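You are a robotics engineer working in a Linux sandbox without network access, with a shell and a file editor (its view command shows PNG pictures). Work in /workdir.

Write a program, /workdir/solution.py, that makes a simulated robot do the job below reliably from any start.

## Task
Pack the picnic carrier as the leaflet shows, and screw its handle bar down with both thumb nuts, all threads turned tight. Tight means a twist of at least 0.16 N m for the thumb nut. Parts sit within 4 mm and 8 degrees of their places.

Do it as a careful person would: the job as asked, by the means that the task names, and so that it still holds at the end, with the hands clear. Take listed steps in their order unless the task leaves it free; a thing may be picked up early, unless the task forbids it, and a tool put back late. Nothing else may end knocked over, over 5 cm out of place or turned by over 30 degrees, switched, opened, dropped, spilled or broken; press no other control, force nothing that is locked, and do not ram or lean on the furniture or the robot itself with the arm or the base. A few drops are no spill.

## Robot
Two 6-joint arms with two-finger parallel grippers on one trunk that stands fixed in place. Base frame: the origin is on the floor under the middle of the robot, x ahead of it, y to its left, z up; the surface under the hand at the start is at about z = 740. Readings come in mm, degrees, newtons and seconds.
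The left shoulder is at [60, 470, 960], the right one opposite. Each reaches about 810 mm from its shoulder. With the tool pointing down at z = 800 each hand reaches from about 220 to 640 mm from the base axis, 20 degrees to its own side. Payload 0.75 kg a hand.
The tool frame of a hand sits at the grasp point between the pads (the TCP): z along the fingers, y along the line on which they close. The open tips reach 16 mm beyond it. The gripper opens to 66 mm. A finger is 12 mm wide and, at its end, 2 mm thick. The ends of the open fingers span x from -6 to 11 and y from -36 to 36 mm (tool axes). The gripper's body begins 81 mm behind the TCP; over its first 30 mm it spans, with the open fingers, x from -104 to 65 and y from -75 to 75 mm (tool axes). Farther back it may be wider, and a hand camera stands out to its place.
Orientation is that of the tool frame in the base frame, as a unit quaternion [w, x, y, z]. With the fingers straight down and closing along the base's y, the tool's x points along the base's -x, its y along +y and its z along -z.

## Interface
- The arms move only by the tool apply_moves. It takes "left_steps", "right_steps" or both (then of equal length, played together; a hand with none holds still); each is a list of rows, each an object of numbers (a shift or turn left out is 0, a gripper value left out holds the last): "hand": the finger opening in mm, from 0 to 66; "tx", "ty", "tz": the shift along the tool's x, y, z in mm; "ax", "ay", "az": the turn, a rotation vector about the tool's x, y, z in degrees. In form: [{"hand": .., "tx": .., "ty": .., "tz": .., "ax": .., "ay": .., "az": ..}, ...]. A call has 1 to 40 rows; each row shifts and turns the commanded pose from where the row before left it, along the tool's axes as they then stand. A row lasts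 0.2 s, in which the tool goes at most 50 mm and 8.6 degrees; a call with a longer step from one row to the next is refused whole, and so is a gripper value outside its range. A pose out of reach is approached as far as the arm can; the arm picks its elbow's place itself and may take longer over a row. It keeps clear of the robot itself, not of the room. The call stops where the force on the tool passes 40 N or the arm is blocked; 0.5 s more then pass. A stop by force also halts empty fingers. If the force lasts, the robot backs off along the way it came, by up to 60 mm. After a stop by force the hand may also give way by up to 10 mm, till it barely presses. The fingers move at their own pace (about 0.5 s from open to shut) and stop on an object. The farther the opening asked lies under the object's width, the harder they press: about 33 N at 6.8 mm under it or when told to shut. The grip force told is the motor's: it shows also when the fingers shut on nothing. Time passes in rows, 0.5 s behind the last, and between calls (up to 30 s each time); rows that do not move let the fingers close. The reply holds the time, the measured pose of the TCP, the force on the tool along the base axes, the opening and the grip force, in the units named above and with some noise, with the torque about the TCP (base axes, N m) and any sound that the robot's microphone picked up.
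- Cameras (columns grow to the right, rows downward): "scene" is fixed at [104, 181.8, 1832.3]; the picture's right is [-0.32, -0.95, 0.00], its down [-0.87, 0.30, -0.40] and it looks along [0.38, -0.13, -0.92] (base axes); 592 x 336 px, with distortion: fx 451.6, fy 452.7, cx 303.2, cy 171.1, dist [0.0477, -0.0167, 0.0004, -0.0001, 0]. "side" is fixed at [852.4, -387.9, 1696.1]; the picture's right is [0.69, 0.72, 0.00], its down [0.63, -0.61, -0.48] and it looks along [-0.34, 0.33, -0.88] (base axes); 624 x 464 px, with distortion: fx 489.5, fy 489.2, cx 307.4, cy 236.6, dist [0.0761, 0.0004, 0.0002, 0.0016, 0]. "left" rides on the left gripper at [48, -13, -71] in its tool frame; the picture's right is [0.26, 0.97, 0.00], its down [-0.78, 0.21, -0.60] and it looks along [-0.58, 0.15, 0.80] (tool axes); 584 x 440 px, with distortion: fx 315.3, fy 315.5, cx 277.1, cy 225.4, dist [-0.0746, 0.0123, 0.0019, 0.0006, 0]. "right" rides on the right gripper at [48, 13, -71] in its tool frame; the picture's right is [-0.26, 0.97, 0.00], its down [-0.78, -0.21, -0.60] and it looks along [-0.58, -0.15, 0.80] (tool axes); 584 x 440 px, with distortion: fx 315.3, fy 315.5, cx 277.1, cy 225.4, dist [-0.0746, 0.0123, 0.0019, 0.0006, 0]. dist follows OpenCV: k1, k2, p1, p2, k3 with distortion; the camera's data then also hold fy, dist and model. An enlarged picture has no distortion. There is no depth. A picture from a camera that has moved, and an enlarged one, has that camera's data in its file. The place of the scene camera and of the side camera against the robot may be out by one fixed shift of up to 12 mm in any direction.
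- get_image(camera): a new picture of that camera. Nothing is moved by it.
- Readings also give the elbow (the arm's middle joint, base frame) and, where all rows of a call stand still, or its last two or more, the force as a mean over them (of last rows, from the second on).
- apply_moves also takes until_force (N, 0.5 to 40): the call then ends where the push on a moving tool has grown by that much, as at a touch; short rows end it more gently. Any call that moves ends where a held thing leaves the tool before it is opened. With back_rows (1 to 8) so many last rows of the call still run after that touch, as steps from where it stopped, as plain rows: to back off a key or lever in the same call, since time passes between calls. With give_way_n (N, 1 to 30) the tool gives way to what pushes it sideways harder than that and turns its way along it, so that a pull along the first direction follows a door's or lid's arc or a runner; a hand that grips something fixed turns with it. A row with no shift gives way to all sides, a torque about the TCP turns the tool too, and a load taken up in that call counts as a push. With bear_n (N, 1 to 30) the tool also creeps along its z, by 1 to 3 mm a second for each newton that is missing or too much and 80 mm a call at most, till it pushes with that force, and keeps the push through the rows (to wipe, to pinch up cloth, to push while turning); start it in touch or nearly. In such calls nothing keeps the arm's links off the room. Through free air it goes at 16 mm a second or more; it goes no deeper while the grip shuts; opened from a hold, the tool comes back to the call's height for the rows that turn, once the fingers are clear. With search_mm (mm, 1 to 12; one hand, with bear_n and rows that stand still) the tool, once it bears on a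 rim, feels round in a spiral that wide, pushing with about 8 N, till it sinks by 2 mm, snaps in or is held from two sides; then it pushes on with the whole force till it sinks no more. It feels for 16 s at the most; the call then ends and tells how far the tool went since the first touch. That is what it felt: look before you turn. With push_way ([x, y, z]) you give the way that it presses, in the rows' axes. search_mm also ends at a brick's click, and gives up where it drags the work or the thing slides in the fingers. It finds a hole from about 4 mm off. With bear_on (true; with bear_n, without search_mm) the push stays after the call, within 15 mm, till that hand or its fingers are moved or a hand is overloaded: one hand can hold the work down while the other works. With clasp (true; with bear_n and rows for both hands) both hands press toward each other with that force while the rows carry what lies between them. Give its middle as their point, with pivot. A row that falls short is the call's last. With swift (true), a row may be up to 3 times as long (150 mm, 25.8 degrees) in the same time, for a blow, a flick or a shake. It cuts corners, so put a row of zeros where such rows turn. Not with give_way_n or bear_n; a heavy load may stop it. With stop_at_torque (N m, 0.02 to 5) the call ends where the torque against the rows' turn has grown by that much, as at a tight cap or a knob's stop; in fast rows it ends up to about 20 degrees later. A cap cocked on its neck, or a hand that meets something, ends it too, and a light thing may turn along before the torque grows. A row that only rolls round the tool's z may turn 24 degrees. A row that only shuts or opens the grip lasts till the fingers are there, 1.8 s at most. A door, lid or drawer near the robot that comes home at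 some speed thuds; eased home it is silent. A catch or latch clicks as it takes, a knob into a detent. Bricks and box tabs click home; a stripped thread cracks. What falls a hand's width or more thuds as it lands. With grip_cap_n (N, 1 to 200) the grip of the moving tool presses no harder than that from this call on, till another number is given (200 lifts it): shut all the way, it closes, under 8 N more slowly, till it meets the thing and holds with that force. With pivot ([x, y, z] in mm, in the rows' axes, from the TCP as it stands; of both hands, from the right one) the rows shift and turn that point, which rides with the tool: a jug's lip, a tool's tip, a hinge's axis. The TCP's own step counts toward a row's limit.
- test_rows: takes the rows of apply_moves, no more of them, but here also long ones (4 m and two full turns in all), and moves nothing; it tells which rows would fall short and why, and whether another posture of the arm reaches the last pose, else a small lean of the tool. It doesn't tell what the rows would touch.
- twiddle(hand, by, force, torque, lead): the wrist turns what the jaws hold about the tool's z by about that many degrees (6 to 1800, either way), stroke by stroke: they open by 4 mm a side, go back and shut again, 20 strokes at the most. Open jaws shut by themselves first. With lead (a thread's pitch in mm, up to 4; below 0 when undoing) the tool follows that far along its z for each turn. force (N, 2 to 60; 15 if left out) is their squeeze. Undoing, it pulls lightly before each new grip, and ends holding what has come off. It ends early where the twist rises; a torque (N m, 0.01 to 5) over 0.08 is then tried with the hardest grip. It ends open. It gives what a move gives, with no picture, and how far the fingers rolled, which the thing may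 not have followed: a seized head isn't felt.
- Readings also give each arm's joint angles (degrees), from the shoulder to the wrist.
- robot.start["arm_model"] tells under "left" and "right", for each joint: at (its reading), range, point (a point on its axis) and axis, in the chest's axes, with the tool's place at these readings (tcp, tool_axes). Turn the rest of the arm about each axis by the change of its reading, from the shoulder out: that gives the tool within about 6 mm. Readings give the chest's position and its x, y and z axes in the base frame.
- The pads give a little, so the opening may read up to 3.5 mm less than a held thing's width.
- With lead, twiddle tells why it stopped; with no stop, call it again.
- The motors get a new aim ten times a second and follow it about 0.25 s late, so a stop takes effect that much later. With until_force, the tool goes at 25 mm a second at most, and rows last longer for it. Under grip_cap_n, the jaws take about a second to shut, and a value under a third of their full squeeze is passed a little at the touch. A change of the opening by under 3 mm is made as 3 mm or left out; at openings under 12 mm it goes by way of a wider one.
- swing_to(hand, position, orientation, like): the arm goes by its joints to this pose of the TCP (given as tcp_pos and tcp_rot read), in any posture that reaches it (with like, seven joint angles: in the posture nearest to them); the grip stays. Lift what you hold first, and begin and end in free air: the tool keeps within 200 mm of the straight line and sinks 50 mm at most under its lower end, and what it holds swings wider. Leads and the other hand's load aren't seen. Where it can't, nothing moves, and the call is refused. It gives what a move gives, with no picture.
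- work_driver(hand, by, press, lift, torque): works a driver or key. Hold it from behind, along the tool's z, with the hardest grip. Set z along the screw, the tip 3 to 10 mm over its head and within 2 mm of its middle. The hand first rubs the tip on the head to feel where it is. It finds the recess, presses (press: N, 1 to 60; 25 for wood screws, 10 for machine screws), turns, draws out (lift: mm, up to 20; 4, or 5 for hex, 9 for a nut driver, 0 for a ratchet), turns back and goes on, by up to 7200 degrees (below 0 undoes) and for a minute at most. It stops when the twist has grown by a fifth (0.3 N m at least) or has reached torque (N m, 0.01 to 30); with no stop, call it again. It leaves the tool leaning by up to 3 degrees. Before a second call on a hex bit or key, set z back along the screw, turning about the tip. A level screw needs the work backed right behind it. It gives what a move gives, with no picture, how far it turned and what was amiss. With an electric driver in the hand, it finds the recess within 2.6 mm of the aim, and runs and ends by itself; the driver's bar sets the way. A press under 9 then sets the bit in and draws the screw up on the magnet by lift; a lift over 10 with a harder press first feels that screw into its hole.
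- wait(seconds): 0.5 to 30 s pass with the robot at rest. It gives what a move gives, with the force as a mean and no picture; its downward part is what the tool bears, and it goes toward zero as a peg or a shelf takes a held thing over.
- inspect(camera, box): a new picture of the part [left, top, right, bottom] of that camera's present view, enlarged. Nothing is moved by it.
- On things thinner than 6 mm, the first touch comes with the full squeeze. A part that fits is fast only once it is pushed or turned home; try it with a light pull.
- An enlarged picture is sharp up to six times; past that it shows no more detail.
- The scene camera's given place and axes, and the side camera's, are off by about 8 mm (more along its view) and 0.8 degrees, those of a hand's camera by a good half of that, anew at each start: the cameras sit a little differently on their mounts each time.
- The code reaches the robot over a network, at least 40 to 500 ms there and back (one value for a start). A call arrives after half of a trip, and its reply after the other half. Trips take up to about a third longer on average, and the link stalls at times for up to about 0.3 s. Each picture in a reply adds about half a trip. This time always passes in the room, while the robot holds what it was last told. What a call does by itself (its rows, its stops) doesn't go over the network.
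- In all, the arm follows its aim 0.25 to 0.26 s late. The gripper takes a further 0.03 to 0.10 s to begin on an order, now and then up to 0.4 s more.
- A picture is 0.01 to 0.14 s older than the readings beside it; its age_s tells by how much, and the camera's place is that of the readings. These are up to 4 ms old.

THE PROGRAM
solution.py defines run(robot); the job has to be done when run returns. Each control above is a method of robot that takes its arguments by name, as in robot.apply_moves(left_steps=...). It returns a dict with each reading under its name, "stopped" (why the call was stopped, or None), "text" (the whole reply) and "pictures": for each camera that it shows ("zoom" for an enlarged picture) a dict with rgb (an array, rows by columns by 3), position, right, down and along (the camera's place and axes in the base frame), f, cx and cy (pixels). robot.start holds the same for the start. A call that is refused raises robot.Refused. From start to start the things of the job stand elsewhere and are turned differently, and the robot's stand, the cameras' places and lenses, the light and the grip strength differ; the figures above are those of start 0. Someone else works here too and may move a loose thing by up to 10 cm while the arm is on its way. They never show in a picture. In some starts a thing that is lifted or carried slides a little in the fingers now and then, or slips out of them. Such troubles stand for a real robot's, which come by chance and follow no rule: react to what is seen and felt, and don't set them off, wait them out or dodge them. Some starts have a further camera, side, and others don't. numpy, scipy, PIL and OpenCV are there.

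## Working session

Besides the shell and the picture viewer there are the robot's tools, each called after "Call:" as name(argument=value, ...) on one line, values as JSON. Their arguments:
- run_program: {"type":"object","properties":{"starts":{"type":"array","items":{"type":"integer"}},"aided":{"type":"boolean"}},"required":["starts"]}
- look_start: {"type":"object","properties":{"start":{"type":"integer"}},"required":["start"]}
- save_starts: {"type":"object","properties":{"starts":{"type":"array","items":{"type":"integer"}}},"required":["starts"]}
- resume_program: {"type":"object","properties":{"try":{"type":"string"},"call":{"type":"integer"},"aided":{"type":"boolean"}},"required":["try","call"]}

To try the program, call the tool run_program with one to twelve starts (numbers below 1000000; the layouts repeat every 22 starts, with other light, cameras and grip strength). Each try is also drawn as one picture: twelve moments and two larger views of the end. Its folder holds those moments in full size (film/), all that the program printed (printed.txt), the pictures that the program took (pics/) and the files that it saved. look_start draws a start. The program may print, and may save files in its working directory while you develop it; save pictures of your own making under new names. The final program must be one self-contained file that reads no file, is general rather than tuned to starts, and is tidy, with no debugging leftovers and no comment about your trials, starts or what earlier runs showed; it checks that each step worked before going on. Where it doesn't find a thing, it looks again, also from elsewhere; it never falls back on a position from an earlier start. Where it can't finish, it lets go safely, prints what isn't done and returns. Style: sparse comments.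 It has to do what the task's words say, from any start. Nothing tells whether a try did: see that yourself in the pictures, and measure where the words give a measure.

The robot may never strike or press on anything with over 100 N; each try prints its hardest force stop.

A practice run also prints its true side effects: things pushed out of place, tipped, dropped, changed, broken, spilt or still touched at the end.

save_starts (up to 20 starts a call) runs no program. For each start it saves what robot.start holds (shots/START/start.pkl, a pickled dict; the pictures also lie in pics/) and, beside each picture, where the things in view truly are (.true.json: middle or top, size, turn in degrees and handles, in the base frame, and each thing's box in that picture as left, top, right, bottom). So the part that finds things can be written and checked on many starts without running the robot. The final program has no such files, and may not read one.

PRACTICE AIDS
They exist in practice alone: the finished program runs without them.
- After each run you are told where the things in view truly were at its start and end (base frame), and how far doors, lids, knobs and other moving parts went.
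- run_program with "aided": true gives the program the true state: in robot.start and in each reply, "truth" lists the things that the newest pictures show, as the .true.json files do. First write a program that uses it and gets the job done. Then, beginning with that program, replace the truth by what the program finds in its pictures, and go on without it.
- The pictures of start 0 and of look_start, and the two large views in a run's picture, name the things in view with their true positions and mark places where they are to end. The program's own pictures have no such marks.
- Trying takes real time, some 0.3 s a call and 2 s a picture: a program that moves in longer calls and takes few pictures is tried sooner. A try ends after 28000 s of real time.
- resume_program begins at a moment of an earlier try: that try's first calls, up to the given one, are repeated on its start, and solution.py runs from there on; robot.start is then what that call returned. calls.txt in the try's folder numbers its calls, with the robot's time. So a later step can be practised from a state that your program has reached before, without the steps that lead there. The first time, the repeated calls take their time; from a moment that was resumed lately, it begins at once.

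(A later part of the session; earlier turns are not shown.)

```bash
cd /workdir && cat src/c_vision.py src/d_arm.py
```

```text
class View:
    """A picture, its lens, its camera's pose T and the bodies (shape, pose, margin) known to stand in it."""

    def __init__(self, picture, T=None, bodies=()):
        u, _, v = np.linalg.svd(np.c_[picture['right'], picture['down'], picture['along']])
        self.told = pose(picture['position'], u @ v)
        self.T, self.bodies = self.told if T is None else T, list(bodies)
        self.rgb = picture['rgb'].astype(np.float32)
        self.size = np.array(self.rgb.shape[1::-1])
        self.f = np.array([picture['f'], picture.get('fy', picture['f'])])
        self.middle, self.lens = np.array([picture['cx'], picture['cy']]), picture.get('dist', np.zeros(5))

    def pixels(self, P):
        Q = put(inv(self.T), P)
        x, y = (Q[..., k] / np.maximum(Q[..., 2], 1.0) for k in (0, 1))
        k1, k2, p1, p2 = self.lens[:4]
        r = np.minimum(x * x + y * y, 2.5)
        k = 1 + k1 * r + k2 * r * r
        bent = np.stack([x * k + 2 * p1 * x * y + p2 * (r + 2 * x * x), y * k + p1 * (r + 2 * y * y) + 2 * p2 * x * y], -1)
        return self.middle + self.f * bent

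    def inside(self, uv, border=3):
        return ((uv > border) & (uv < self.size - 1 - border)).all(-1)

    def colours(self, uv):
        uv = np.float32(uv)
        return cv2.remap(self.rgb, uv[..., 0], uv[..., 1], cv2.INTER_LINEAR, borderMode=cv2.BORDER_REPLICATE)

    def unhidden(self, P, bodies):
        eye, clear = self.T[:3, 3], np.ones(len(P), bool)
        D, far = unit(eye - P), norm(eye - P, axis=1)
        for shape, T, margin in bodies:
            if clear.any():
                clear[clear] = shape.hit(put(inv(T), (P + 0.3 * D)[clear]), D[clear] @ T[:3, :3], margin) > far[clear]
        return clear

    def outline(self, shape, T, spacing=4.0):
        """Points and directions, in the shape's axes, of the edges that would show."""
        eye = put(inv(T), self.T[:3, 3])
        P, D, rim = shape.edges(eye, max(0.8, spacing * norm(eye) / self.f[0]))
        keep = self.inside(self.pixels(put(T, P)))
        keep[keep] = self.unhidden(put(T, P[keep]), [(shape, T, -0.15)] + self.bodies)
        return P[keep], D[keep], rim[keep]

    def across(self, T, P, D):
        uv = self.pixels(put(T, P))
        along = unit(self.pixels(put(T, P + 0.05 * D)) - uv)
        return uv, np.c_[-along[:, 1], along[:, 0]]

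    def slopes(self, uv, n, reach):
        """The colour's rate of change on lines across the edges, every half pixel."""
        s, along = np.arange(-reach, reach + 0.01, 0.5), np.c_[n[:, 1], -n[:, 0]]
        line = sum(self.colours((uv + k * along)[:, None] + s[:, None] * n[:, None]) for k in (-1.5, 0, 1.5)) / 3
        return s, 2 * norm(gaussian_filter1d(line, 1.4, axis=1, order=1), axis=2)

    def nearest_edges(self, uv, n, reach):
        s, g = self.slopes(uv, n, reach + 2)
        mid = g[:, 1:-1]
        merit = np.where((mid > g[:, 2:]) & (mid >= g[:, :-2]), mid / (mid + 10), 0) * np.exp(-1.28 * (s[1:-1] / reach) ** 2)
        i, k = np.arange(len(g)), merit.argmax(1)
        a, b, c = g[i, k], g[i, k + 1], g[i, k + 2]
        return s[k + 1] + 0.25 * (a - c) / np.minimum(a - 2 * b + c, -1e-6), np.where(merit[i, k] > 0, b * b / (b * b + 64), 0)

    def rates(self, T, P, uv, n):
        """How the edges move across themselves as T is nudged."""
        W = put(T, P)
        moves = list(np.eye(3)) + [np.cross(axis, W - T[:3, 3]) * np.pi / 180 for axis in np.eye(3)]
        return np.array([((self.pixels(W + 1e-3 * d) - uv) * n).sum(1) * 1e3 for d in moves]).T


class Fit:
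    """A pose found by laying a shape's edges on those of one or more pictures."""

    def __init__(self, sights, T, doubt, prior=None, reaches=(8, 6, 4, 3, 2, 2)):
        prior = T if prior is None else prior
        trust = np.diag(1 / np.square(doubt)) if np.ndim(doubt) == 1 else np.linalg.inv(doubt)
        self.T, self.score, self.count, self.information, self.spread = T, 0.0, 0, np.zeros((6, 6)), np.full(6, 99.0)
        for k, reach in enumerate(reaches):
            if k % 3 == 0:
                edges = [(view, *view.outline(shape, T)[:2]) for view, shape in sights]
                edges = [e for e in edges if len(e[1])]
            if sum(len(e[1]) for e in edges) < 10:
                return
            found = []
            for view, P, D in edges:
                uv, n = view.across(T, P, D)
                found.append(np.c_[view.rates(T, P, uv, n), np.transpose(view.nearest_edges(uv, n, reach))])
            found = np.vstack(found)
            J, miss, strength, x = found[:, :6], found[:, 6], found[:, 7], np.zeros(6)
            for _ in range(4):
                w = 0.2 * strength / (1 + ((miss - J @ x) / (reach / 4)) ** 2) ** 2
                self.information = J.T @ (J * w[:, None])
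                x = np.linalg.solve(self.information + trust, J.T @ (w * miss) - trust @ offset(T, prior))
            T = nudged(T, x)
        self.T, self.count = T, len(miss)
        self.score = float(np.mean(strength * np.exp(-((miss - J @ x) ** 2))))
        self.spread = np.sqrt(np.diag(np.linalg.inv(self.information + trust)))


def slide(view, shape, T, radius, axes, count=1):
    """The best shifts of T within the radius (mm) in the plane of two axes."""
    P, D, _ = view.outline(shape, T, 6)
    if len(P) < 10:
        return []
    uv, n = view.across(T, P, D)
    rate = view.rates(T, P, uv, n)[:, :3] @ np.transpose(axes)
    step = max(1.5 / np.percentile(norm(rate, axis=1), 90), radius / 40)
    s = np.arange(-(radius // step), radius // step + 1) * step
    grid = np.stack(np.meshgrid(s, s), -1)
    moved = rate @ grid.reshape(-1, 2).T
    where, g = view.slopes(uv, n, np.ceil(np.abs(moved).max()) + 1)
    g = gaussian_filter1d(g / (g + 10), 2, axis=1)
    merit = np.take_along_axis(g, np.round(2 * (moved - where[0])).astype(int), 1).mean(0).reshape(grid.shape[:2])
    merit *= 1 - 0.1 * (norm(grid, axis=2) / radius) ** 2
    peaks = np.argwhere(merit == maximum_filter(merit, 5))
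    peaks = sorted(peaks, key=lambda p: -merit[p[0], p[1]])[:count]
    return [(merit[i, j], shifted(T, grid[i, j] @ axes)) for i, j in peaks]


def locate(view, shape, T, radius, doubt, yaws=(0,), axes=(X, Y), tries=2):
    """The best fit near T."""
    starts = [s for yaw in yaws for s in slide(view, shape, nudged(T, np.r_[0, 0, 0, Z * yaw]), radius, np.array(axes), tries)]
    starts = [s[1] for s in sorted(starts, key=lambda s: -s[0])[:tries]] or [T]
    return max((Fit([(view, shape)], start, doubt) for start in starts), key=lambda fit: fit.score)


def spin(axis, a):
    """Rotation matrices about a coordinate axis for an array of angles."""
    c, s = np.cos(np.radians(a)), np.sin(np.radians(a))
    R = np.zeros(np.shape(a) + (3, 3))
    i, j = (axis + 1) % 3, (axis + 2) % 3
    R[..., axis, axis], R[..., i, i], R[..., j, j], R[..., j, i], R[..., i, j] = 1, c, c, s, -s
    return R


class Chain:
    """Kinematics of one arm: bearing, shoulder, elbow, forearm roll, wrist pitch, tool roll."""
    LOW = np.array([-170, -88, 22, -100, 4, -146.0])
    HIGH = np.array([170, 78, 160, 100, 123, 146.0])

    def __init__(self, model, chest):
        p = np.array(model['point'], float)
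        self.shoulder = p[1] + np.round(chest)
        self.upper, self.fore, self.hand = norm(p[3] - p[1]), norm(p[5] - p[3]), norm(model['tcp'] - p[5])

    def reaches(self, q):
        return ((q >= self.LOW) & (q <= self.HIGH)).all(-1)

    def links(self, q):
        """The poses of the forearm, at the elbow, and of the tool."""
        base = spin(2, q[..., 0])
        F, T = np.zeros((2,) + q.shape[:-1] + (4, 4)) + np.eye(4)
        F[..., :3, :3] = base @ spin(1, q[..., 1] + q[..., 2])
        F[..., :3, 3] = self.shoulder + self.upper * (base @ spin(1, q[..., 1]))[..., 2]
        T[..., :3, :3] = F[..., :3, :3] @ spin(2, q[..., 3]) @ spin(1, q[..., 4]) @ spin(2, q[..., 5])
        T[..., :3, 3] = F[..., :3, 3] + self.fore * F[..., :3, 2] + self.hand * T[..., :3, 2]
        return F, T

    def fk(self, q):
        return self.links(q)[1]

    def ik(self, T):
        d = T[..., :3, 3] - self.hand * T[..., :3, 2] - self.shoulder
        a, b, c = self.upper, self.fore, norm(d, axis=-1)
        bearing = np.degrees(np.arctan2(d[..., 1], d[..., 0]))
        bend = np.arccos(np.clip((c * c - a * a - b * b) / (2 * a * b), -1, 0.96))
        lean = np.degrees(np.arccos(d[..., 2] / c) - np.arctan2(b * np.sin(bend), a + b * np.cos(bend)))
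        bend = np.degrees(bend)
        R = np.swapaxes(spin(2, bearing) @ spin(1, lean + bend), -1, -2) @ T[..., :3, :3]
        wrist = np.degrees([np.arctan2(R[..., 1, 2], R[..., 0, 2]), np.arccos(np.clip(R[..., 2, 2], -1, 1)),
                            np.arctan2(R[..., 2, 1], -R[..., 2, 0])])
        return np.stack([bearing, lean, bend, *wrist], -1)

    def sag(self, q):
        F, T = self.links(q)
        e, w, t = (np.hypot(*(p - self.shoulder)[:2]) for p in (F[:3, 3], put(F, Z * self.fore), T[:3, 3]))
        e *= np.sign(q[1])
        return np.array([0, 1.42e-3 * 0.85 * (e + w + 0.47 * t), 1.67e-3 * (0.85 * w + 0.4 * t - 1.25 * e), 0, 0, 0])


class Trouble(Exception):
    pass


def between(A, B, s):
    return nudged(A, s * offset(B, A))


class Arm(Chain):
    """One arm. Poses are true ones: the joints' zero errors, sag and slack are made up for here."""
    SLACK = np.array([0.28, 0.68, 0.35, 0.05, 0.05, 0.35])

    def __init__(self, robot, side):
        start = robot.start
        super().__init__(start['arm_model'][side], start['chest position'])
        self.robot, self.side = robot, side
        self.base, self.zero, self.bias, self.lean = np.eye(4), np.zeros(6), np.zeros(6), np.zeros(6)
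        self.note(start)
        self.told_eye = inv(self.read) @ View(start['pictures'][side]).told
        self.eye, self.aim, self.load = self.told_eye, None, None

    def note(self, reply):
        w, x, y, z = reply[self.side + '_tcp_rot']
        self.read = pose(reply[self.side + '_tcp_pos'], Rotation.from_quat([x, y, z, w]).as_matrix())
        self.gap, self.squeeze = reply[self.side + '_finger_gap'], reply[self.side + '_finger_force']
        self.reply = reply

    def tool(self, q):
        return self.base @ self.fk(q + self.zero)

    def joints(self, T):
        return self.ik(inv(self.base) @ T) - self.zero

    @property
    def q(self):
        return self.ik(self.read)

    @property
    def T(self):
        return self.tool(self.q)

    def look(self):
        view = View(self.robot.get_image(camera=self.side)['pictures'][self.side])
        self.read = pose(self.read[:3, 3], view.told[:3, :3] @ self.told_eye[:3, :3].T)
        view.joints, view.gap = self.q, self.gap
        return self.hang(view)

    def hang(self, view):
        """Give a view of this hand's camera its pose, by the present calibration."""
        view.tool = self.tool(view.joints)
        view.T, view.bodies = view.tool @ self.eye, [(finger_shape(view.gap), view.tool, 1.0)]
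        return view

    def command(self, q):
        return self.fk(q - self.sag(q) + self.bias + self.lean * self.SLACK)

    def swing(self, q):
        """Go by the joints. This also tells where the robot's own aim stands."""
        self.lean = np.sign(q - self.q) * (np.abs(q - self.q) > 0.5)
        aim = self.command(q)
        x, y, z, w = Rotation.from_matrix(aim[:3, :3]).as_quat().tolist()
        self.note(self.robot.swing_to(hand=self.side, position=aim[:3, 3].tolist(), orientation=[w, x, y, z]))
        self.aim = aim

    def play(self, aims, gap=None, **options):
        rows = []
        for aim in aims:
            step = offset(aim, self.aim)
            parts, start = int(max(norm(step[:3]) / 48, norm(step[3:]) / 8.3)) + 1, self.aim
            for k in range(1, parts + 1):
                D, self.aim = inv(self.aim) @ between(start, aim, k / parts), between(start, aim, k / parts)
                rows.append(dict(zip(('tx', 'ty', 'tz', 'ax', 'ay', 'az'), np.r_[D[:3, 3], turn_of(D[:3, :3])].tolist())))
        if gap is not None:
            rows[0]['hand'] = float(gap)
        for k in range(0, len(rows), 40):
            self.note(self.robot.apply_moves(**{self.side + '_steps': rows[k:k + 40]}, **options))
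            if self.reply['stopped']:
                self.lean = np.zeros(6)
                self.aim = self.command(self.q)
                return False
        return True

    def follow(self, path, gap=None, learn=True, **options):
        """Run through joint positions, one a row."""
        aims, last = [], self.q
        for q in path:
            moving = np.abs(q - last) > 0.04
            self.lean, last = np.where(moving, np.sign(q - last), self.lean), np.where(moving, q, last)
            aims.append(self.command(q))
        done = self.play(aims, gap, **options)
        if done and learn:
            self.bias += 0.5 * np.clip(path[-1] - self.q, -1, 1)
        return done

    def line(self, T, speed=100.0, start=None):
        """Joint positions along a straight line, with gentle ends."""
        start = self.T if start is None else start
        step = offset(T, start)
        n = int(np.ceil(7.5 * max(norm(step[:3]), 3 * norm(step[3:]), 0.01) / speed))
        s = np.arange(1, n + 1) / n
        return self.joints(np.array([nudged(start, step * k * k * (3 - 2 * k)) for k in s]))

    def move(self, T, speed=100.0, **options):
        return self.follow(self.line(T, speed), **options)

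    def settle(self, T, within=0.6, point=(0, 0, 0), tries=5):
        """Correct until a point of the tool is where the pose T would have it."""
        for _ in range(tries):
            miss = put(T, point) - put(self.T, point)
            if norm(miss * [1, 1, 0.5]) < within and norm(offset(T, self.T)[3:]) < 0.6:
                return True
            if not self.follow([self.joints(T)]):
                break
        return False

    def fingers(self, gap, **options):
        return self.play([self.aim] * 2, gap, **options)
```

```bash
cd /workdir && cat src/e_calib.py src/f_plan.py
```

```text
MOUNT_DOUBT = np.array([4, 4, 4, 0.45, 0.45, 0.45])
ARM_DOUBT = np.array([1.5, 1.5, 1.5, 3, 3, 3, 2, 2, 1, 0.3, 0.3, 0.1])


def looking(eye, target, spot, roll, arm):
    """The tool pose whose camera stands at eye and has the target at spot (a direction in the picture's axes)."""
    d, s = unit(np.subtract(target, eye)), unit(arm.eye[:3, :3] @ spot)
    R = spin(2, roll) @ spin(1, 180.0)
    axis = np.cross(R @ s, d)
    R = turn(unit(axis) * np.degrees(np.arctan2(norm(axis), R @ s @ d))) @ R
    return pose(eye - R @ arm.eye[:3, 3], R)


def find_mount(arm, views):
    """Where the camera sits on the hand, from the fingers' outlines. Returns the fit."""
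    sights = []
    for view in views:
        alone = copy.copy(view)
        alone.T, alone.bodies = arm.told_eye, []
        sights.append((alone, Tips(view.gap)))
    right, down, along = arm.told_eye[:3, :3].T
    starts = [start for view, shape in sights[:3] for depth in (-6, 0, 6)
              for start in slide(view, shape, pose(along * depth), 13, np.array([right, down]))]
    fits = [Fit(sights, start, MOUNT_DOUBT, np.eye(4), (16, 12, 8, 5, 3, 2, 2))
            for _, start in sorted(starts, key=lambda s: -s[0])[:3]]
    return max(fits, key=lambda fit: fit.score)


class Calibration:
    """Joint zeros and camera mounts that make all sightings of things on the table agree."""

    def __init__(self, arms):
        self.arms, self.sights, self.places = arms, [], {}
        self.mounts = {arm: (np.eye(4), np.diag(1 / MOUNT_DOUBT ** 2)) for arm in arms}
        self.x = np.zeros((len(arms), 18))

    def set_mount(self, arm, fit):
        floor = np.diag(np.square([0.2, 0.2, 0.2, 0.05, 0.05, 0.05]))
        self.mounts[arm] = fit.T, np.linalg.inv(np.linalg.inv(fit.information + np.diag(1 / MOUNT_DOUBT ** 2)) + floor)
        self.apply()

    def add(self, arm, view, fit, key):
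        floor = np.diag(np.square([0.5, 0.5, 0.5, 0.12, 0.12, 0.12]))
        weight = np.linalg.inv(np.linalg.inv(fit.information + 1e-3 * np.eye(6)) + floor)
        self.sights.append((arm, view.joints, inv(view.T) @ fit.T, weight, key))
        self.places.setdefault(key, level((*fit.T[:2, 3], TABLE), yaw_of(fit.T)))

    def errors(self, arm, x):
        """Joint zeros, the arm's foot and the camera's mount."""
        return (x[:6].copy(), nudged(pose(arm.shoulder), x[6:12]) @ pose(-arm.shoulder),
                inv(nudged(self.mounts[arm][0], x[12:])) @ arm.told_eye)

    def apply(self):
        for arm, x in zip(self.arms, self.x):
            arm.zero, arm.base, arm.eye = self.errors(arm, x)

    def solve(self):
        keys, n = list(self.places), self.x.size
        for _ in range(3):
            H, g = np.eye(n + 3 * len(keys)) * 1e-6, np.zeros(n + 3 * len(keys))
            for i, (arm, x) in enumerate(zip(self.arms, self.x)):
                own = slice(18 * i, 18 * i + 18)
                H[own, own] = block_diag(np.diag(1 / ARM_DOUBT ** 2), self.mounts[arm][1])
                g[own] = -H[own, own] @ x
                zeros, bases, eyes = map(np.array, zip(*(self.errors(arm, x + d) for d in 1e-3 * np.eye(19, 18, -1))))
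                for _, q, seen, weight, key in (s for s in self.sights if s[0] is arm):
                    miss = offset(bases @ arm.fk(q + zeros) @ eyes @ seen, self.places[key])
                    J = np.c_[(miss[1:] - miss[0]).T * 1e3, -np.eye(6)[:, [0, 1, 5]]]
                    weight = weight / (1 + miss[0] @ weight @ miss[0] / 25)
                    at = np.r_[np.arange(18) + 18 * i, np.arange(3) + n + 3 * keys.index(key)]
                    H[np.ix_(at, at)] += J.T @ weight @ J
                    g[at] -= J.T @ weight @ miss[0]
            step = np.linalg.solve(H, g)
            self.x += step[:n].reshape(self.x.shape)
            for key, (dx, dy, da) in zip(keys, step[n:].reshape(-1, 3)):
                self.places[key] = nudged(self.places[key], np.array([dx, dy, 0, 0, 0, da]))
        self.apply()


HAND = [box(-31, 25, -75, 75, -104, -65), box(25, 67, -25, 25, -92, -66), box(-105, -25, -27, 27, -140, -84),
        box(-30, 30, -30, 30, -230, -104)]
FOREARM = box(-35, 35, -35, 35, 0, 330)


class Thing:
    def __init__(self, name, kind, T=None):
        self.name, self.kind, self.shape, self.T = name, kind, SHAPES[kind], T
        self.hull, self.crown_of, self.packed = Block(self.shape.corners), None, False

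    @property
    def crown(self):
        """Points all over what shows from above."""
        if self.crown_of is None or np.abs(self.crown_of - self.T).max() > 0.01:
            corners, back = put(self.T, self.shape.corners), inv(self.T)
            low, high = corners.min(0), corners.max(0)
            step = 6 if (high - low).max() < 300 else 15
            sky = np.mgrid[low[0]:high[0]:step, low[1]:high[1]:step, high[2] + 1:high[2] + 2].reshape(3, -1).T
            drop = self.shape.hit(put(back, sky), np.tile(-back[:3, 2], (len(sky), 1)), 0)
            edges = put(self.T, self.shape.edges(put(back, self.T[:3, 3] + 1e4 * Z), step / 2)[0])
            points = np.vstack([edges, sky[drop < 1e4] - drop[drop < 1e4, None] * Z])
            points = points[np.argsort(-points[:, 2])]
            self.crown_points = points[np.unique(np.round(points[:, :2] / 3), axis=0, return_index=True)[1]]
            self.crown_of = self.T.copy()
        return self.crown_points


def rise_over(blocks, T, points, margin):
    """How far the blocks at T have to rise to pass over the points."""
    rise, back = 0.0, inv(T)
    for block in blocks:
        corners = put(T, block.corners)
        low, high = corners.min(0) - margin, corners.max(0) + margin
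        near = points[(points > low).all(1) & (points[:, 0] < high[0]) & (points[:, 1] < high[1])]
        if len(near):
            enter, leave = block.span(put(back, near), -back[None, :3, 2], margin)
            rise = max(rise, leave[enter < leave].max(initial=0))
    return rise


def rise_of(arm, q, gap, points, margin, load=None):
    F, T = (arm.base @ link for link in arm.links(q + arm.zero))
    rise = max(rise_over(finger_shape(round(gap)).solids, T, points, margin), rise_over(HAND, T, points, margin + 3),
               rise_over([FOREARM], F, points, margin + 10))
    return rise if load is None else max(rise, rise_over([load[0].hull], T @ load[1], points, margin))


def strain(q):
    """How awkward a posture is."""
    return (np.maximum(45 - q[..., 2], 0) / 12) ** 2 + (q[..., 3] / 45) ** 2 + (np.maximum(np.abs(q[..., 5]) - 100, 0) / 30) ** 2 \
        + (np.maximum(q[..., 4] - 110, 0) / 10) ** 2 + (np.maximum(30 - q[..., 4], 0) / 10) ** 2


class Grip:
    """A way to hold a thing: G is the tool's pose in the thing's axes. Grips of one family differ by a symmetry."""
    PAD = np.array([3.0, 0, 10])

    def __init__(self, family, point, bearing, tilt, width, opening, cost=0.0):
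        R = spin(2, bearing - 90.0) @ spin(1, 180.0 + tilt)
        self.G = pose(point - R @ self.PAD, R)
        self.family, self.width, self.opening = (family, tilt), width, opening
        self.cost = cost + (tilt / 14) ** 2


TILTS = (0, 10, -10, 20, -20, 30, -30, 42, -42)


def grips_on(kind):
    def around(step, point, width, opening, family=0, cost=0.0):
        return [Grip((family, flip), spin(2, float(a)) @ point, a + flip, tilt, width, opening, cost)
                for a in range(0, 360, step) for flip in ((0, 180) if np.any(point[:2]) else (0,)) for tilt in TILTS]

    if kind == 'tier':
        return around(90, (52.55, 0, 30), 4.8, 26)
    if kind == 'divider':
        return around(90, (0, 22, 22), 3.9, 20)
    if kind == 'lid':
        return [Grip(a % 90, (0, 0, 20), a, tilt, 23, 46) for a in range(0, 360, 15) for tilt in TILTS]
    if kind == 'bar':
        return [Grip(0, (0, 0, 41), a, tilt, 10.8, 34) for a in (90, 270) for tilt in TILTS]
    height, width = {'shaker': (66, 28), 'flask': (103, 25), 'cup': (14, 40), 'nut': (9.5, 27)}[kind]
    return around(15, (0, 0, height), width, min(width + 20, 66))


def grip_cost(arm, grip, T, points, opening=None, ceiling=np.inf):
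    """The cost of reaching down to the grip on a thing at T, among the points."""
    tool = T @ grip.G
    q = arm.joints(tool)
    cost = strain(q)
    if not arm.reaches(q) or cost >= ceiling or min(put(tool, b.corners)[:, 2].min() for b in HAND) < TABLE + 6:
        return np.inf
    for margin, extra in ((10, 0), (6, 0.7), (3, 2.5), (1.5, 6)):
        if not rise_of(arm, q, opening or grip.opening, points, margin):
            return cost + extra
    return np.inf


def route(arm, goal, points, gap, load=None, margin=18.0):
    """Joint positions that lead up, over all the points and down to the joint position goal."""
    start, ends = arm.q, [arm.T, arm.tool(goal)]
    n = int(np.abs(goal - start).max() / 4 + norm((ends[1] - ends[0])[:2, 3]) / 25) + 2
    across = arm.tool(np.linspace(start, goal, n))
    across[:, 2, 3] = height = max(T[2, 3] for T in ends)
    for _ in range(4):
        rise = max(rise_of(arm, q, gap, points, margin, load) for q in arm.joints(across))
        if rise < 2:
            break
        across[:, 2, 3] = height = height + rise
    legs = [np.linspace(a, b, int(abs(a[2, 3] - b[2, 3]) / 10) + 2) for a, b in ((ends[0], across[0]), (across[-1], ends[1]))]
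    return arm.joints(np.concatenate([legs[0], across, legs[1]]))


def timed(arm, path, speed):
    """The path cut into rows, with gentle ends."""
    T = arm.tool(path)
    length = np.maximum(norm(np.diff(T[:, :3, 3], axis=0), axis=1), (np.abs(np.diff(path, axis=0)) * [6, 6, 6, 6, 6, 4]).max(1))
    along = np.r_[0, np.cumsum(length + 1e-6)]
    pace = np.ones(max(int(np.ceil(along[-1] / (0.2 * speed))), 1))
    pace = np.convolve(pace, [1, 2, 1])
    stops = np.cumsum(pace) / pace.sum() * along[-1]
    return np.array([np.interp(stops, along, joint) for joint in path.T]).T
```

```bash
cd /workdir && cat dev/tools.py dev/y4.py dev/rec.py dev/off.py lay.py mont.py
```

```text
import time
def truth_pose(t): return level([*t['centre'][:2],TABLE],t['yaw'])
def overlay(view,items,k=1):
    im=cv2.resize(view.rgb[...,::-1].astype(np.uint8),None,fx=k,fy=k,interpolation=cv2.INTER_CUBIC)
    for n,(shape,T) in enumerate(items):
        P=view.outline(shape,T)[0]
        for u in view.pixels(put(T,P)): cv2.circle(im,tuple(((u+.5)*k*16-8).astype(int)),8,[(255,255,0),(255,0,255),(0,255,0)][n%3],-1,cv2.LINE_AA,4)
    return im
NSHOT=[0]
def shot(name,view,items=(),k=1):
    NSHOT[0]+=1; cv2.imwrite(f'o{NSHOT[0]:03d}_{name}.jpg',overlay(view,items,k),[1,92])
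def park(a):
    s=np.sign(a.shoulder[1]); a.swing(a.ik(pose([170,s*250,1130],spin(2,-s*63.)@spin(1,180.))))
def viewpoints(arm,F,n):
    target=F[:3,3]+30*Z; cands=[]
    for x in range(250,560,75):
        for y in range(-300,301,75):
            for z in (1070,1130):
                eye=np.array([x,F[1,3]+y,z])
                if norm(eye-target)>400: continue
                for roll in range(0,360,30):
                    T=looking(eye,target,np.array([0,-.3,1]),float(roll),arm); q=arm.ik(T)
                    if arm.reaches(q) and q[2]>30 and abs(q[3])<45 and T[2,2]<-.8 and T[2,3]>985 and T[0,3]<560: cands.append(q)
    Js=[]
    for q in cands:
        T=arm.fk(q); M=inv(T)@F
        Js.append(np.c_[offset(arm.fk(q+1e-3*np.eye(6))@M,F).T*1e3,np.array([offset(T@nudged(np.eye(4),1e-3*e)@M,F) for e in np.eye(6)]).T*1e3,np.eye(6)[:,[0,1,5]]]/np.array([.6,.6,.8,.15,.15,.15])[:,None])
    Js=np.array(Js); G=np.swapaxes(Js,1,2)@Js; H=np.diag(1/np.r_[ARM_DOUBT[:6],[.6]*3,[.4]*3,50,50,20]**2); out=[]
    for _ in range(n):
        k=np.argmax(np.linalg.slogdet(H+G)[1]); H=H+G[k]; out.append(cands[k])
    return sorted(out,key=lambda q:q[5])
def calibrate(robot,F,n=7):
    arms=[Arm(robot,h) for h in('left','right')]; cal=Calibration(arms); S=SHAPES['frame']
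    for a in arms: park(a)
    for a in arms:
        views=[]
        for k,q in enumerate(viewpoints(a,F,n)):
            a.swing(q); a.fingers((66,30,50)[k%3]); views.append(a.look())
        park(a)
        fit=find_mount(a,views); cal.set_mount(a,fit); print(a.side,'mount',round(fit.score,2),offset(a.eye,a.told_eye))
        for again in (0,1):
            old=list(cal.sights)
            for k,v in enumerate(views):
                a.hang(v)
                G=cal.places.get('frame',F)
                if again: fit=Fit([(v,S)],G,(20,20,20,5,5,5),None,(6,4,3,2,2,2))
                else: fit=locate(v,S,G,40 if k==0 else 20,(20,20,20,5,5,5),(-5,-2.5,0,2.5,5) if k<2 else (0,),tries=3)
                if again: cal.sights=[s for s in cal.sights if s[1] is not v.joints]
                if fit.score>.4: cal.add(a,v,fit,'frame'); cal.solve()
                elif again: print('bad',k,fit.score); shot('bad',v,[(S,fit.T)])
        print('  zero',cal.x[arms.index(a)][:12],'eye',offset(a.eye,a.told_eye),'frame',offset(cal.places['frame'],F))
    for a in arms: print('  res',np.sqrt(np.mean([offset(a.tool(q)@a.eye@M,cal.places[k])**2 for b,q,M,w,k in cal.sights if b is a],0)))
    return arms,cal
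KIND={'carrier frame':'frame','green tier':'tier','white tier':'tier','pink tier':'tier','cross divider':'divider','tier lid':'lid','sake flask':'flask','sake cup':'cup','spice shaker':'shaker','handle bar':'bar','thumb nut':'nut'}
def truth_things(start): return [Thing(t['name'],KIND[t['name']],truth_pose(t)) for t in start['truth'] if t['name'] in KIND]
ON_TABLE=np.array([15,15,.6,.15,.15,8])
class Lab:
    def __init__(s,robot,n=7):
        s.robot=robot; s.things=truth_things(robot.start); s.frame=s.things[0]
        s.arms,s.cal=calibrate(robot,s.frame.T,n); s.frame.T=s.cal.places['frame']
    def points(s,*but): return np.vstack([t.crown for t in s.things if t not in but])
    def travel(s,a,T,gap=None,speed=200):
        but=[a.load[0]] if a.load else []
        path=route(a,a.joints(T),s.points(*but),max(gap or 0,a.gap),a.load)
        return a.follow(timed(a,path,speed),gap)
    def look(s,a,*but):
        v=a.look()
        if a.load: a.load[0].T=v.tool@a.load[1]
        v.bodies+=[(t.shape,t.T,1.0) for t in s.things if t not in but and norm(t.T[:2,3]-v.tool[:2,3])<250]
        return v
    def plan(s,t,target,arms=None,fam=None):
        best=(np.inf,); P=s.points(t); grips=[g for g in grips_on(t.kind) if fam is None or fam(g)]
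        for a in arms or s.arms:
            for f in sorted({g.family for g in grips},key=lambda f:abs(f[1])):
                gs=[g for g in grips if g.family==f]
                if gs[0].cost>=best[0]: continue
                c1,g1=min(((grip_cost(a,g,t.T,P),g) for g in gs),key=lambda c:c[0])
                if c1+g1.cost>=best[0]: continue
                c2,g2=min(((grip_cost(a,g,target,P,g.width+8),g) for g in gs),key=lambda c:c[0]) if target is not None else (0,g1)
                if c1+c2+g1.cost<best[0]: best=(c1+c2+g1.cost,a,g1,g2)
        return best
    def pick(s,a,t,g,cap=200):
        tool=t.T@g.G; s.travel(a,tool@pose((15,0,-85)),66)
        tr=[truth_pose(x) for x in s.robot.get_image(camera=a.side).get('truth',[]) if x['name']==t.name]
        if tr and min(norm((x-t.T)[:2,3]) for x in tr)>15:
            t.T=min(tr,key=lambda x:norm((x-t.T)[:2,3])); print('MOVED',t.name); return False
        v=s.look(a,t); fit=locate(v,t.shape,t.T,15,ON_TABLE,(0,) if not t.shape.period else (-2,0,2)); print(t.name,'seen',round(fit.score,2),offset(fit.T,t.T),fit.spread)
        shot('see',v,[(t.shape,fit.T)])
        t.T=level((*fit.T[:2,3],TABLE),yaw_of(fit.T) if t.shape.period else yaw_of(t.T)); tool=t.T@g.G
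        a.move(shifted(tool,30*Z),gap=g.opening); a.move(tool,50); a.settle(tool,1.0,tries=3)
        a.fingers(0,grip_cap_n=cap); a.fingers(0); H=inv(a.T)@t.T
        print('  grip',a.gap,a.squeeze,offset(a.T,tool),a.reply['stopped'])
        a.load=(t,H); s.held(a,'shut'); a.move(shifted(a.T,25*Z),50); s.held(a,'lift'); return True
    def held(s,a,tag):
        t,H=a.load; v=s.look(a,t); T0=v.tool@H
        C=np.diag(np.square([.7,.7,.5,1,1,1])); L=np.eye(6); L[:3,3:]=np.cross(np.eye(3),T0[:3,3]-put(v.tool,Grip.PAD)).T*np.pi/180
        fit=Fit([(v,t.shape)],T0,L@C@L.T,None,(16,12,8,6,4,3,2,2,2)); d=offset(inv(v.tool)@fit.T,H)
        print('  ',tag,'held',round(fit.score,2),d,'spread',fit.spread,'gap',a.gap,'tilt',round(tilt_of(fit.T),1),'z',round(fit.T[2,3]-TABLE,1)); shot(tag,v,[(t.shape,fit.T)])
        a.load=(t,inv(v.tool)@fit.T); t.T=fit.T; return v

    def carrier(s): return Group([(s.frame.shape,np.eye(4))]+[(t.shape,t.seat) for t in s.things if t.packed])
    def see_frame(s,v,*but):
        v.bodies=[b for b in v.bodies if not any(b[0] is t.shape and b[1] is t.T for t in s.things if t.packed or t is s.frame)]
        fit=Fit([(v,s.carrier())],s.frame.T,np.array([2,2,.8,.2,.2,1]),None,(10,8,6,4,3,2,2)); print('     frame',round(fit.score,2),offset(fit.T,s.frame.T),fit.spread)
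        s.frame.T=fit.T
        for t in s.things:
            if t.packed: t.T=fit.T@t.seat
    def both(s,a,tag):
        t=a.load[0]; v=s.held(a,tag); v.bodies.append((t.shape,t.T,1.5)); s.see_frame(v); shot('fr',v,[(s.carrier(),s.frame.T)])
    def place(s,a,t,seat,depth,g2,release=True):
        tool=s.frame.T@seat@g2.G; a.load=(t,a.load[1])
        guess=tool@a.load[1]
        def goal(up):
            S=s.frame.T@seat; yaw=wrap(yaw_of(guess)-yaw_of(S),t.shape.period) if t.shape.period else 0
            yaw=yaw_of(guess)-yaw_of(S)-yaw
            return S@level(Z*up,yaw)@inv(a.load[1])
        s.travel(a,goal(depth+15)); s.both(a,'hover')
        a.move(goal(depth+3),40); a.settle(goal(depth+3),.7,a.load[1][:3,3]); s.both(a,'low')
        ok=a.settle(goal(depth+3),.6,a.load[1][:3,3]); print('   aligned',ok,offset(a.T@a.load[1],goal(0)@a.load[1]))
        for z in (max(depth-4,0),-3):
            a.move(goal(z),15,learn=False); print('   down',z,offset(a.T@a.load[1],goal(0)@a.load[1]),a.reply[a.side+'_ft_force'],a.reply['stopped'])
        s.both(a,'down'); print('   rel',offset(inv(s.frame.T)@t.T,seat))
        if not release: return
        a.move(a.T,15,learn=False); a.fingers(g2.width+8); t.T=a.T@a.load[1]; a.load=None
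        a.move(shifted(a.T,60*Z),60); a.fingers(66); v=s.look(a,t); v.bodies.append((t.shape,t.T,1.5)); s.see_frame(v); v=s.look(a,t)
        fit=Fit([(v,t.shape)],t.T,np.array([3,3,5,3,3,3]),None,(16,12,8,6,4,3,2,2)); t.T=fit.T; t.seat=inv(s.frame.T)@t.T; t.packed=True; d=offset(t.seat,seat); d[5]=wrap(d[5],t.shape.period or 1e-3)
        print('   RESULT',t.name,round(fit.score,2),d,fit.spread); shot('res',v,[(t.shape,t.T)])
def run(robot):
    robot=Rec(robot)
    try:
        L=Lab(robot,5)
        for i,p,depth in ((1,(SQUARE,0,14),5),(4,(SQUARE,0,22),38),(2,(SQUARE,0,56),5),(3,(SQUARE,0,98),5),(5,(SQUARE,0,140),4.5),(10,(91,0,12),17.3),(6,(47,-33.06,12),17.3),(8,(47,33.06,12),17.3),(7,(47,-33.06,105),24),(9,(47,33.06,105),24),(11,(0,0,POST_TOP),19.6)):
            t=L.things[i]; seat=pose(p); c=L.plan(t,L.frame.T@seat)
            if c[0]==np.inf: print(t.name,'no plan'); continue
            print(t.name,round(c[0],1),c[1].side,c[2].family); a,g,g2=c[1:]
            while not L.pick(a,t,g,15 if t.kind=='cup' else 200): a,g,g2=L.plan(t,L.frame.T@seat,[a])[1:]
            L.place(a,t,seat,depth,g2)
            L.travel(a,pose([170,np.sign(a.shoulder[1])*250,1130],spin(2,-np.sign(a.shoulder[1])*63.)@spin(1,180.)))
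        robot.get_image(camera='side')
    finally: robot.save()
import pickle
np.set_printoptions(precision=2,suppress=True,linewidth=170)
class Rec:
    def __init__(s,robot): s.r=robot; s.start=robot.start; s.Refused=robot.Refused; s.log=[('start',{},robot.start)]
    def __getattr__(s,name):
        def f(**k):
            r=getattr(s.r,name)(**k); s.log.append((name,k,r)); return r
        return f
    def save(s): pickle.dump(s.log,open('log.pkl','wb'))
import sys,glob,pickle,os
os.environ['OMP_NUM_THREADS']='1'
sys.path[:0]=['/workdir']
exec(''.join(open(f).read() for f in sorted(glob.glob('/workdir/src/[a-y]_*.py')))+open('/workdir/dev/rec.py').read()+open('/workdir/dev/tools.py').read())
from mont import mont
class Replay:
    class Refused(Exception): pass
    def __init__(s,run):
        s.log=pickle.load(open(f'/workdir/runs/{run}/log.pkl','rb')); s.start=s.log[0][2]; s.i=0
    def __getattr__(s,name):
        def f(**k):
            s.i+=1; n,_,r=s.log[s.i]; assert n==name,(s.i,n,name); return r
        return f
import json,pickle,glob,numpy as np,cv2
def things(s):
    T={}
    for f in sorted(glob.glob(f'shots/{s}/pics/000_*.true.json')):
        for t in json.load(open(f))['things']:
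            T[(t['name'],tuple(t['centre']))]=t
    return list(T.values())
if __name__=='__main__':
    for s in (0,22,1,23):
        print(s,[(t['name'][:7],t['centre'][:2],t['yaw']) for t in things(s)][:4])
    print([ (s,list(pickle.load(open(f'shots/{s}/start.pkl','rb'))['pictures'])) for s in list(range(20))+list(range(22,42)) if len(pickle.load(open(f'shots/{s}/start.pkl','rb'))['pictures'])!=4])
    for s in list(range(20))+list(range(22,42)):
        for t in things(s):
            if t['name']=='leaflet': print(s,t)
    ims=[]
    k=0.3
    for s in range(20):
        im=np.full((int(750*k),int(1400*k),3),255,np.uint8)
        P=lambda x,y:(int((700-y)*k),int((900-x)*k))
        for sy in (470,-470):
            cv2.circle(im,P(60,sy),int(590*k),(200,200,0),1); cv2.circle(im,P(60,sy),int(690*k),(220,220,220),1)
        for t in things(s):
            c=np.array(t['centre'][:2]);a=np.radians(t['yaw']);R=np.array([[np.cos(a),-np.sin(a)],[np.sin(a),np.cos(a)]])
            w,h=t['size'][0]/2,t['size'][1]/2
            col={'sake cup':(0,0,255),'thumb nut':(0,180,220),'sake flask':(120,120,120),'spice shaker':(0,120,120),'cross divider':(0,0,160),'green tier':(0,160,0),'pink tier':(200,100,255)}.get(t['name'],(0,0,0))
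            if w<25: cv2.circle(im,P(*c),int(w*k),col,-1)
            else: cv2.polylines(im,[np.array([P(*(c+R@[i*w,j*h])) for i,j in((1,1),(1,-1),(-1,-1),(-1,1))])],True,col,1)
            if t['name']=='carrier frame': cv2.circle(im,P(*(c+R@[50,0])),6,(0,0,255),1)
        cv2.putText(im,str(s),(5,20),0,0.6,(0,0,0),1);cv2.rectangle(im,(0,0),im.shape[1::-1],(0,0,0),1)
        ims.append(im)
    from mont import mont
    mont(ims,'/tmp/m.png',4)
import sys,cv2,numpy as np
def mont(files,out,cols=2,scale=1.0,label=False):
    ims=[cv2.imread(f) if isinstance(f,str) else f for f in files]
    ims=[cv2.resize(i,None,fx=scale,fy=scale,interpolation=cv2.INTER_AREA if scale<1 else cv2.INTER_CUBIC) for i in ims]
    h=max(i.shape[0] for i in ims); w=max(i.shape[1] for i in ims)
    rows=(len(ims)+cols-1)//cols
    o=np.zeros((rows*h,cols*w,3),np.uint8)
    for k,i in enumerate(ims):
        if label and isinstance(files[k],str):
            cv2.putText(i,files[k][-28:],(3,12),0,0.45,(0,255,255),1)
        o[k//cols*h:k//cols*h+i.shape[0],k%cols*w:k%cols*w+i.shape[1]]=i
    cv2.imwrite(out,o)
if __name__=='__main__':
    mont(sys.argv[4:],sys.argv[1],int(sys.argv[2]),float(sys.argv[3]),True)
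```

View /workdir/start0/pics/000_scene.png

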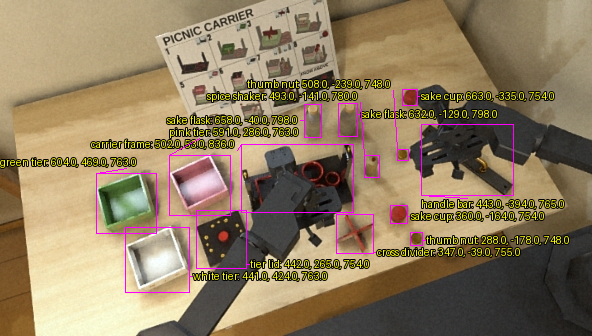

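```bash
cd /workdir && python3 lay.py >/dev/null; ls runs/016_start15 | head -100 | tr '\n' ' '; tail -30 runs/016_start15/printed.txt | cut -c1-260; tail -5 runs/016_start15/calls.txt | cut -c1-200
```

```text
calls.txt film film.png log.pkl o001_see.jpg o002_shut.jpg o003_lift.jpg o004_hover.jpg o005_fr.jpg o006_low.jpg o007_fr.jpg o008_down.jpg o009_fr.jpg o010_res.jpg o011_see.jpg o012_shut.jpg o013_lift.jpg o014_hover.jpg o015_fr.jpg o016_low.jpg o017_fr.jpg o018_down.jpg o019_fr.jpg o020_res.jpg o021_see.jpg o022_shut.jpg o023_lift.jpg o024_hover.jpg o025_fr.jpg o026_low.jpg o027_fr.jpg o028_down.jpg o029_fr.jpg o030_res.jpg o031_see.jpg o032_shut.jpg o033_lift.jpg o034_hover.jpg o035_fr.jpg o036_low.jpg o037_fr.jpg o038_down.jpg o039_fr.jpg o040_res.jpg o041_see.jpg o042_shut.jpg o043_lift.jpg o044_hover.jpg o045_fr.jpg o046_low.jpg o047_fr.jpg o048_down.jpg o049_fr.jpg o050_res.jpg o051_see.jpg o052_shut.jpg o053_lift.jpg o054_hover.jpg o055_fr.jpg o056_low.jpg o057_fr.jpg o058_down.jpg o059_fr.jpg o060_res.jpg o061_see.jpg o062_shut.jpg o063_lift.jpg o064_hover.jpg o065_fr.jpg o066_low.jpg o067_fr.jpg o068_down.jpg o069_fr.jpg o070_res.jpg o071_see.jpg o072_shut.jpg o073_lift.jpg o074_hover.jpg o075_fr.jpg o076_low.jpg o077_fr.jpg o078_down.jpg o079_fr.jpg o080_res.jpg o081_see.jpg o082_shut.jpg o083_lift.jpg o084_hover.jpg o085_fr.jpg o086_low.jpg o087_fr.jpg o088_down.jpg o089_fr.jpg o090_res.jpg o091_see.jpg o092_shut.jpg o093_lift.jpg o094_hover.jpg o095_fr.jpg o096_low.jpg    lift held 0.57 [-0.01  0.04 -0.03 -0.06 -0.11  0.  ] spread [0.19 0.18 0.25 0.47 0.46 1.  ] gap 40.3 tilt 0.2 z 25.5
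   hover held 0.51 [-0.01 -0.02 -0.05  0.12 -0.05  0.  ] spread [0.22 0.22 0.28 0.44 0.54 1.  ] gap 40.3 tilt 0.5 z 146.3
     frame 0.46 [-0.12  0.08  0.4   0.03 -0.03 -0.04] [0.26 0.22 0.25 0.11 0.13 0.14]
   low held 0.51 [-0.03  0.02 -0.05 -0.01 -0.08  0.  ] spread [0.21 0.22 0.28 0.45 0.52 1.  ] gap 40.3 tilt 0.3 z 131.8
     frame 0.5 [ 0.02  0.04 -0.04  0.06 -0.02 -0.01] [0.25 0.21 0.22 0.11 0.13 0.15]
   aligned True [ 0.2  -0.03 26.32  0.04  0.19 -0.21]
   down 20 [ 0.48  0.93 21.79  0.47 -0.18  0.21] [13.9, 17.7, 0.0] None
   down -3 [ 0.78  2.29  4.67  0.75 -0.38  0.42] [7.5, 10.4, 11.1] None
   down held 0.49 [-0.01  0.02 -0.13 -0.2   0.51  0.  ] spread [0.22 0.25 0.3  0.48 0.53 1.  ] gap 40.3 tilt 0.4 z 110.3
     frame 0.45 [ 0.28  0.08  0.19  0.02  0.02 -0.03] [0.24 0.2  0.24 0.12 0.13 0.16]
   rel [-2.28  0.45  4.64  0.35  0.06 45.97]
     frame 0.5 [-0.22 -0.16 -0.19 -0.03 -0.01  0.09] [0.27 0.23 0.25 0.11 0.14 0.13]
   RESULT sake cup 0.55 [-1.68  0.21  5.23 -0.04  0.33 -0.  ] [0.31 0.68 1.04 1.19 0.83 3.  ]
handle bar 3.2 right (0, -20)
handle bar seen 0.67 [-1.32 -1.28 -0.04 -0.01  0.    0.42] [0.57 0.5  0.52 0.14 0.14 0.17]
  grip 10.1 30.2 [-0.15  0.15  0.55  0.05  0.15  0.06] None
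   shut held 0.54 [-0.03 -0.34 -0.03  0.75 -0.03  0.03] spread [0.69 0.71 0.45 0.67 0.69 0.43] gap 10.1 tilt 0.6 z 0.0
   lift held 0.63 [ 0.02 -0.07 -0.05  0.18  0.05 -0.14] spread [0.67 0.7  0.43 0.65 0.68 0.4 ] gap 10.1 tilt 0.9 z 25.8
   hover held 0.41 [-0.11  0.65  0.22  0.03 -0.24  0.53] spread [0.25 0.97 0.46 0.93 0.44 0.47] gap 10.1 tilt 0.2 z 204.7
     frame 0.86 [-0.08  0.13  0.07  0.01  0.   -0.2 ] [0.54 0.63 0.49 0.19 0.19 0.38]
   low held 0.48 [ 0.   -0.18  0.08  0.19 -0.03  0.1 ] spread [0.23 0.97 0.46 0.93 0.35 0.42] gap 10.1 tilt 0.0 z 194.1
     frame 0.78 [ 0.4  -0.22 -0.27 -0.    0.01  0.02] [0.53 0.61 0.48 0.19 0.19 0.37]
   aligned True [-0.38 -0.33 22.53 -0.01  0.01 -0.11]
   down 15.600000000000001 [ 0.82  0.9  20.43  0.23 -0.23 -0.14] [0.2, 2.2, 3.2] None
   down -3 [ 2.55  4.2  12.91  1.55 -0.9   0.02] [1.7, 3.5, 11.4] None
   down held 0.44 [ 0.11  0.57 -0.12 -0.82  0.2  -0.6 ] spread [0.22 0.95 0.43 0.89 0.46 0.46] gap 10.1 tilt 1.4 z 185.8
     frame 0.84 [-0.29  0.23  0.13  0.01 -0.   -0.11] [0.51 0.61 0.45 0.19 0.19 0.35]
   rel [  -3.82    2.2    12.85   -2.05    0.39 -178.96]
     frame 0.97 [-0.05  0.49  0.05 -0.01 -0.    0.18] [0.62 0.84 0.62 0.2  0.19 0.44]
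   RESULT handle bar 0.65 [-0.71  3.21  7.9   6.41  1.2   1.46] [0.44 1.6  1.91 0.98 0.54 0.29]
331 450.4 s apply_moves
332 450.6 s get_image
333 450.8 s get_image
334 455.1 s apply_moves
335 455.2 s get_image
```

View /tmp/m.png

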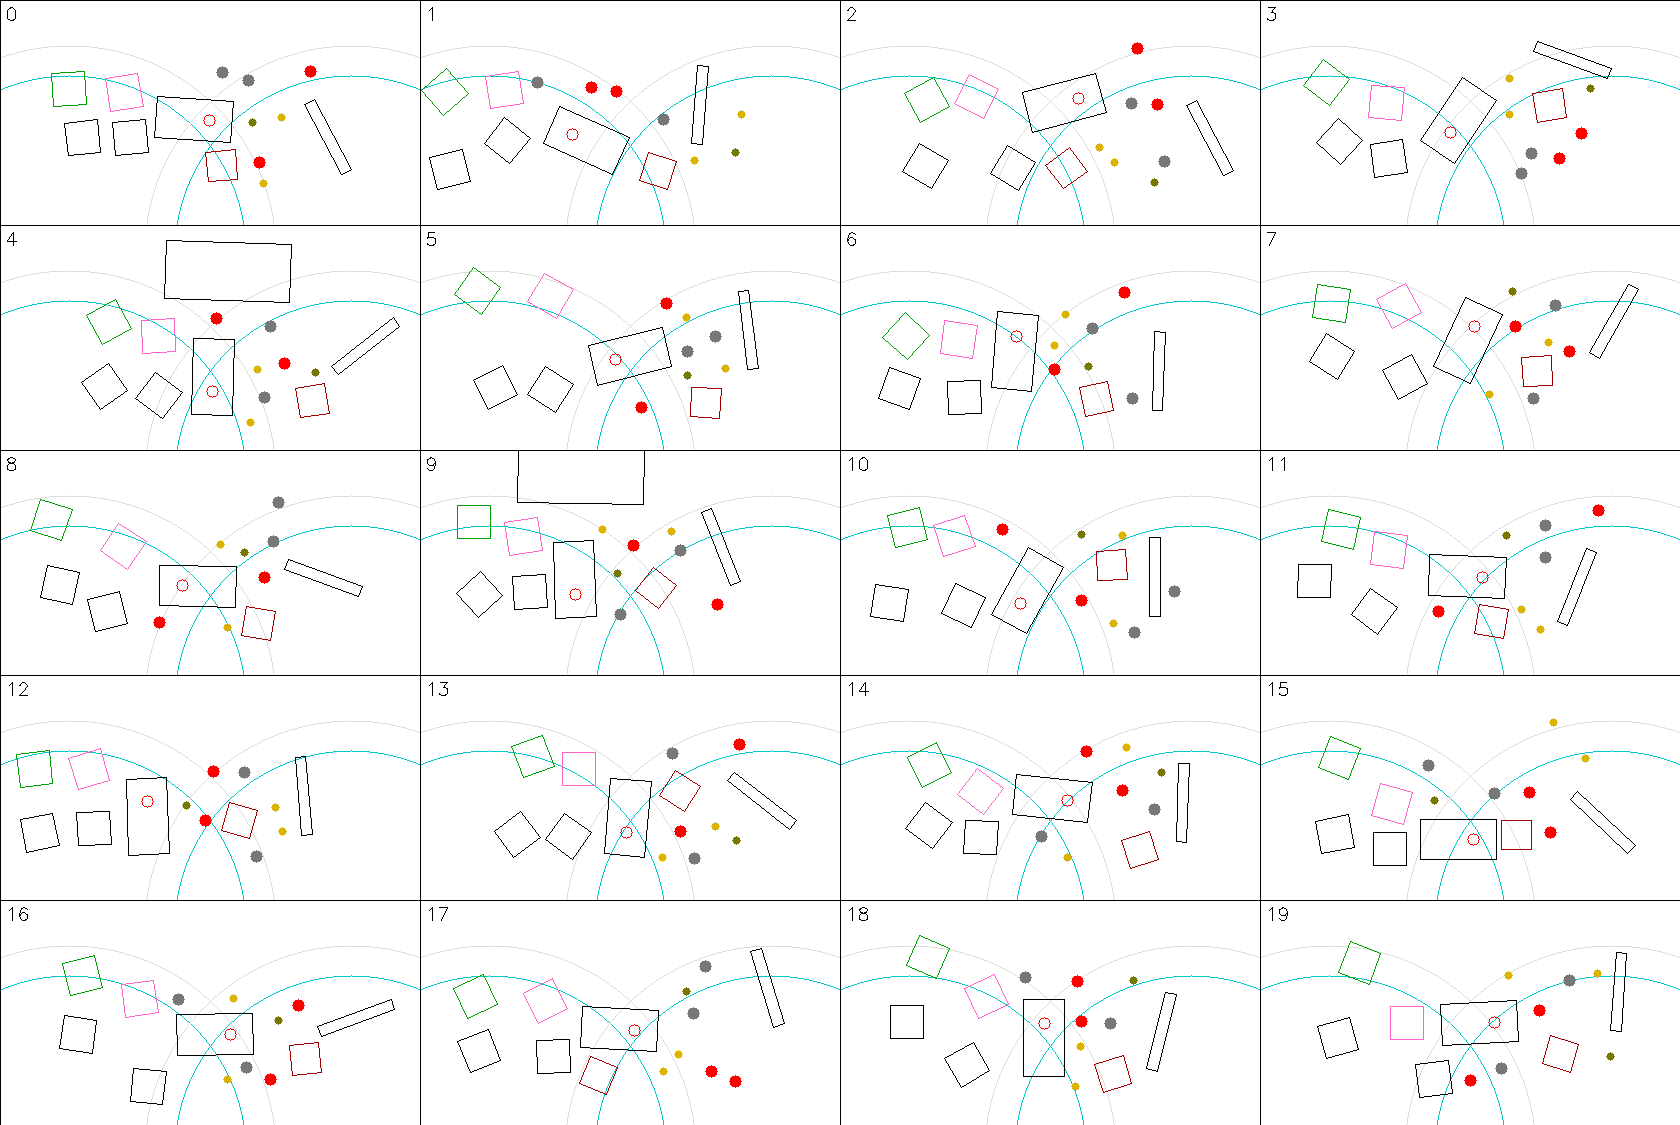

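```bash
cd /workdir && ls runs/016_start15 | tail -14 | tr '\n' ' '; cd runs/016_start15; python3 ../../mont.py /tmp/m.png 3 1 o094_hover.jpg o096_low.jpg o098_down.jpg o099_fr.jpg o100_res.jpg $(ls pics/*side* | grep png | tail -1)
```

```text
o090_res.jpg o091_see.jpg o092_shut.jpg o093_lift.jpg o094_hover.jpg o095_fr.jpg o096_low.jpg o097_fr.jpg o098_down.jpg o099_fr.jpg o100_res.jpg pics printed.txt solution.py 
```

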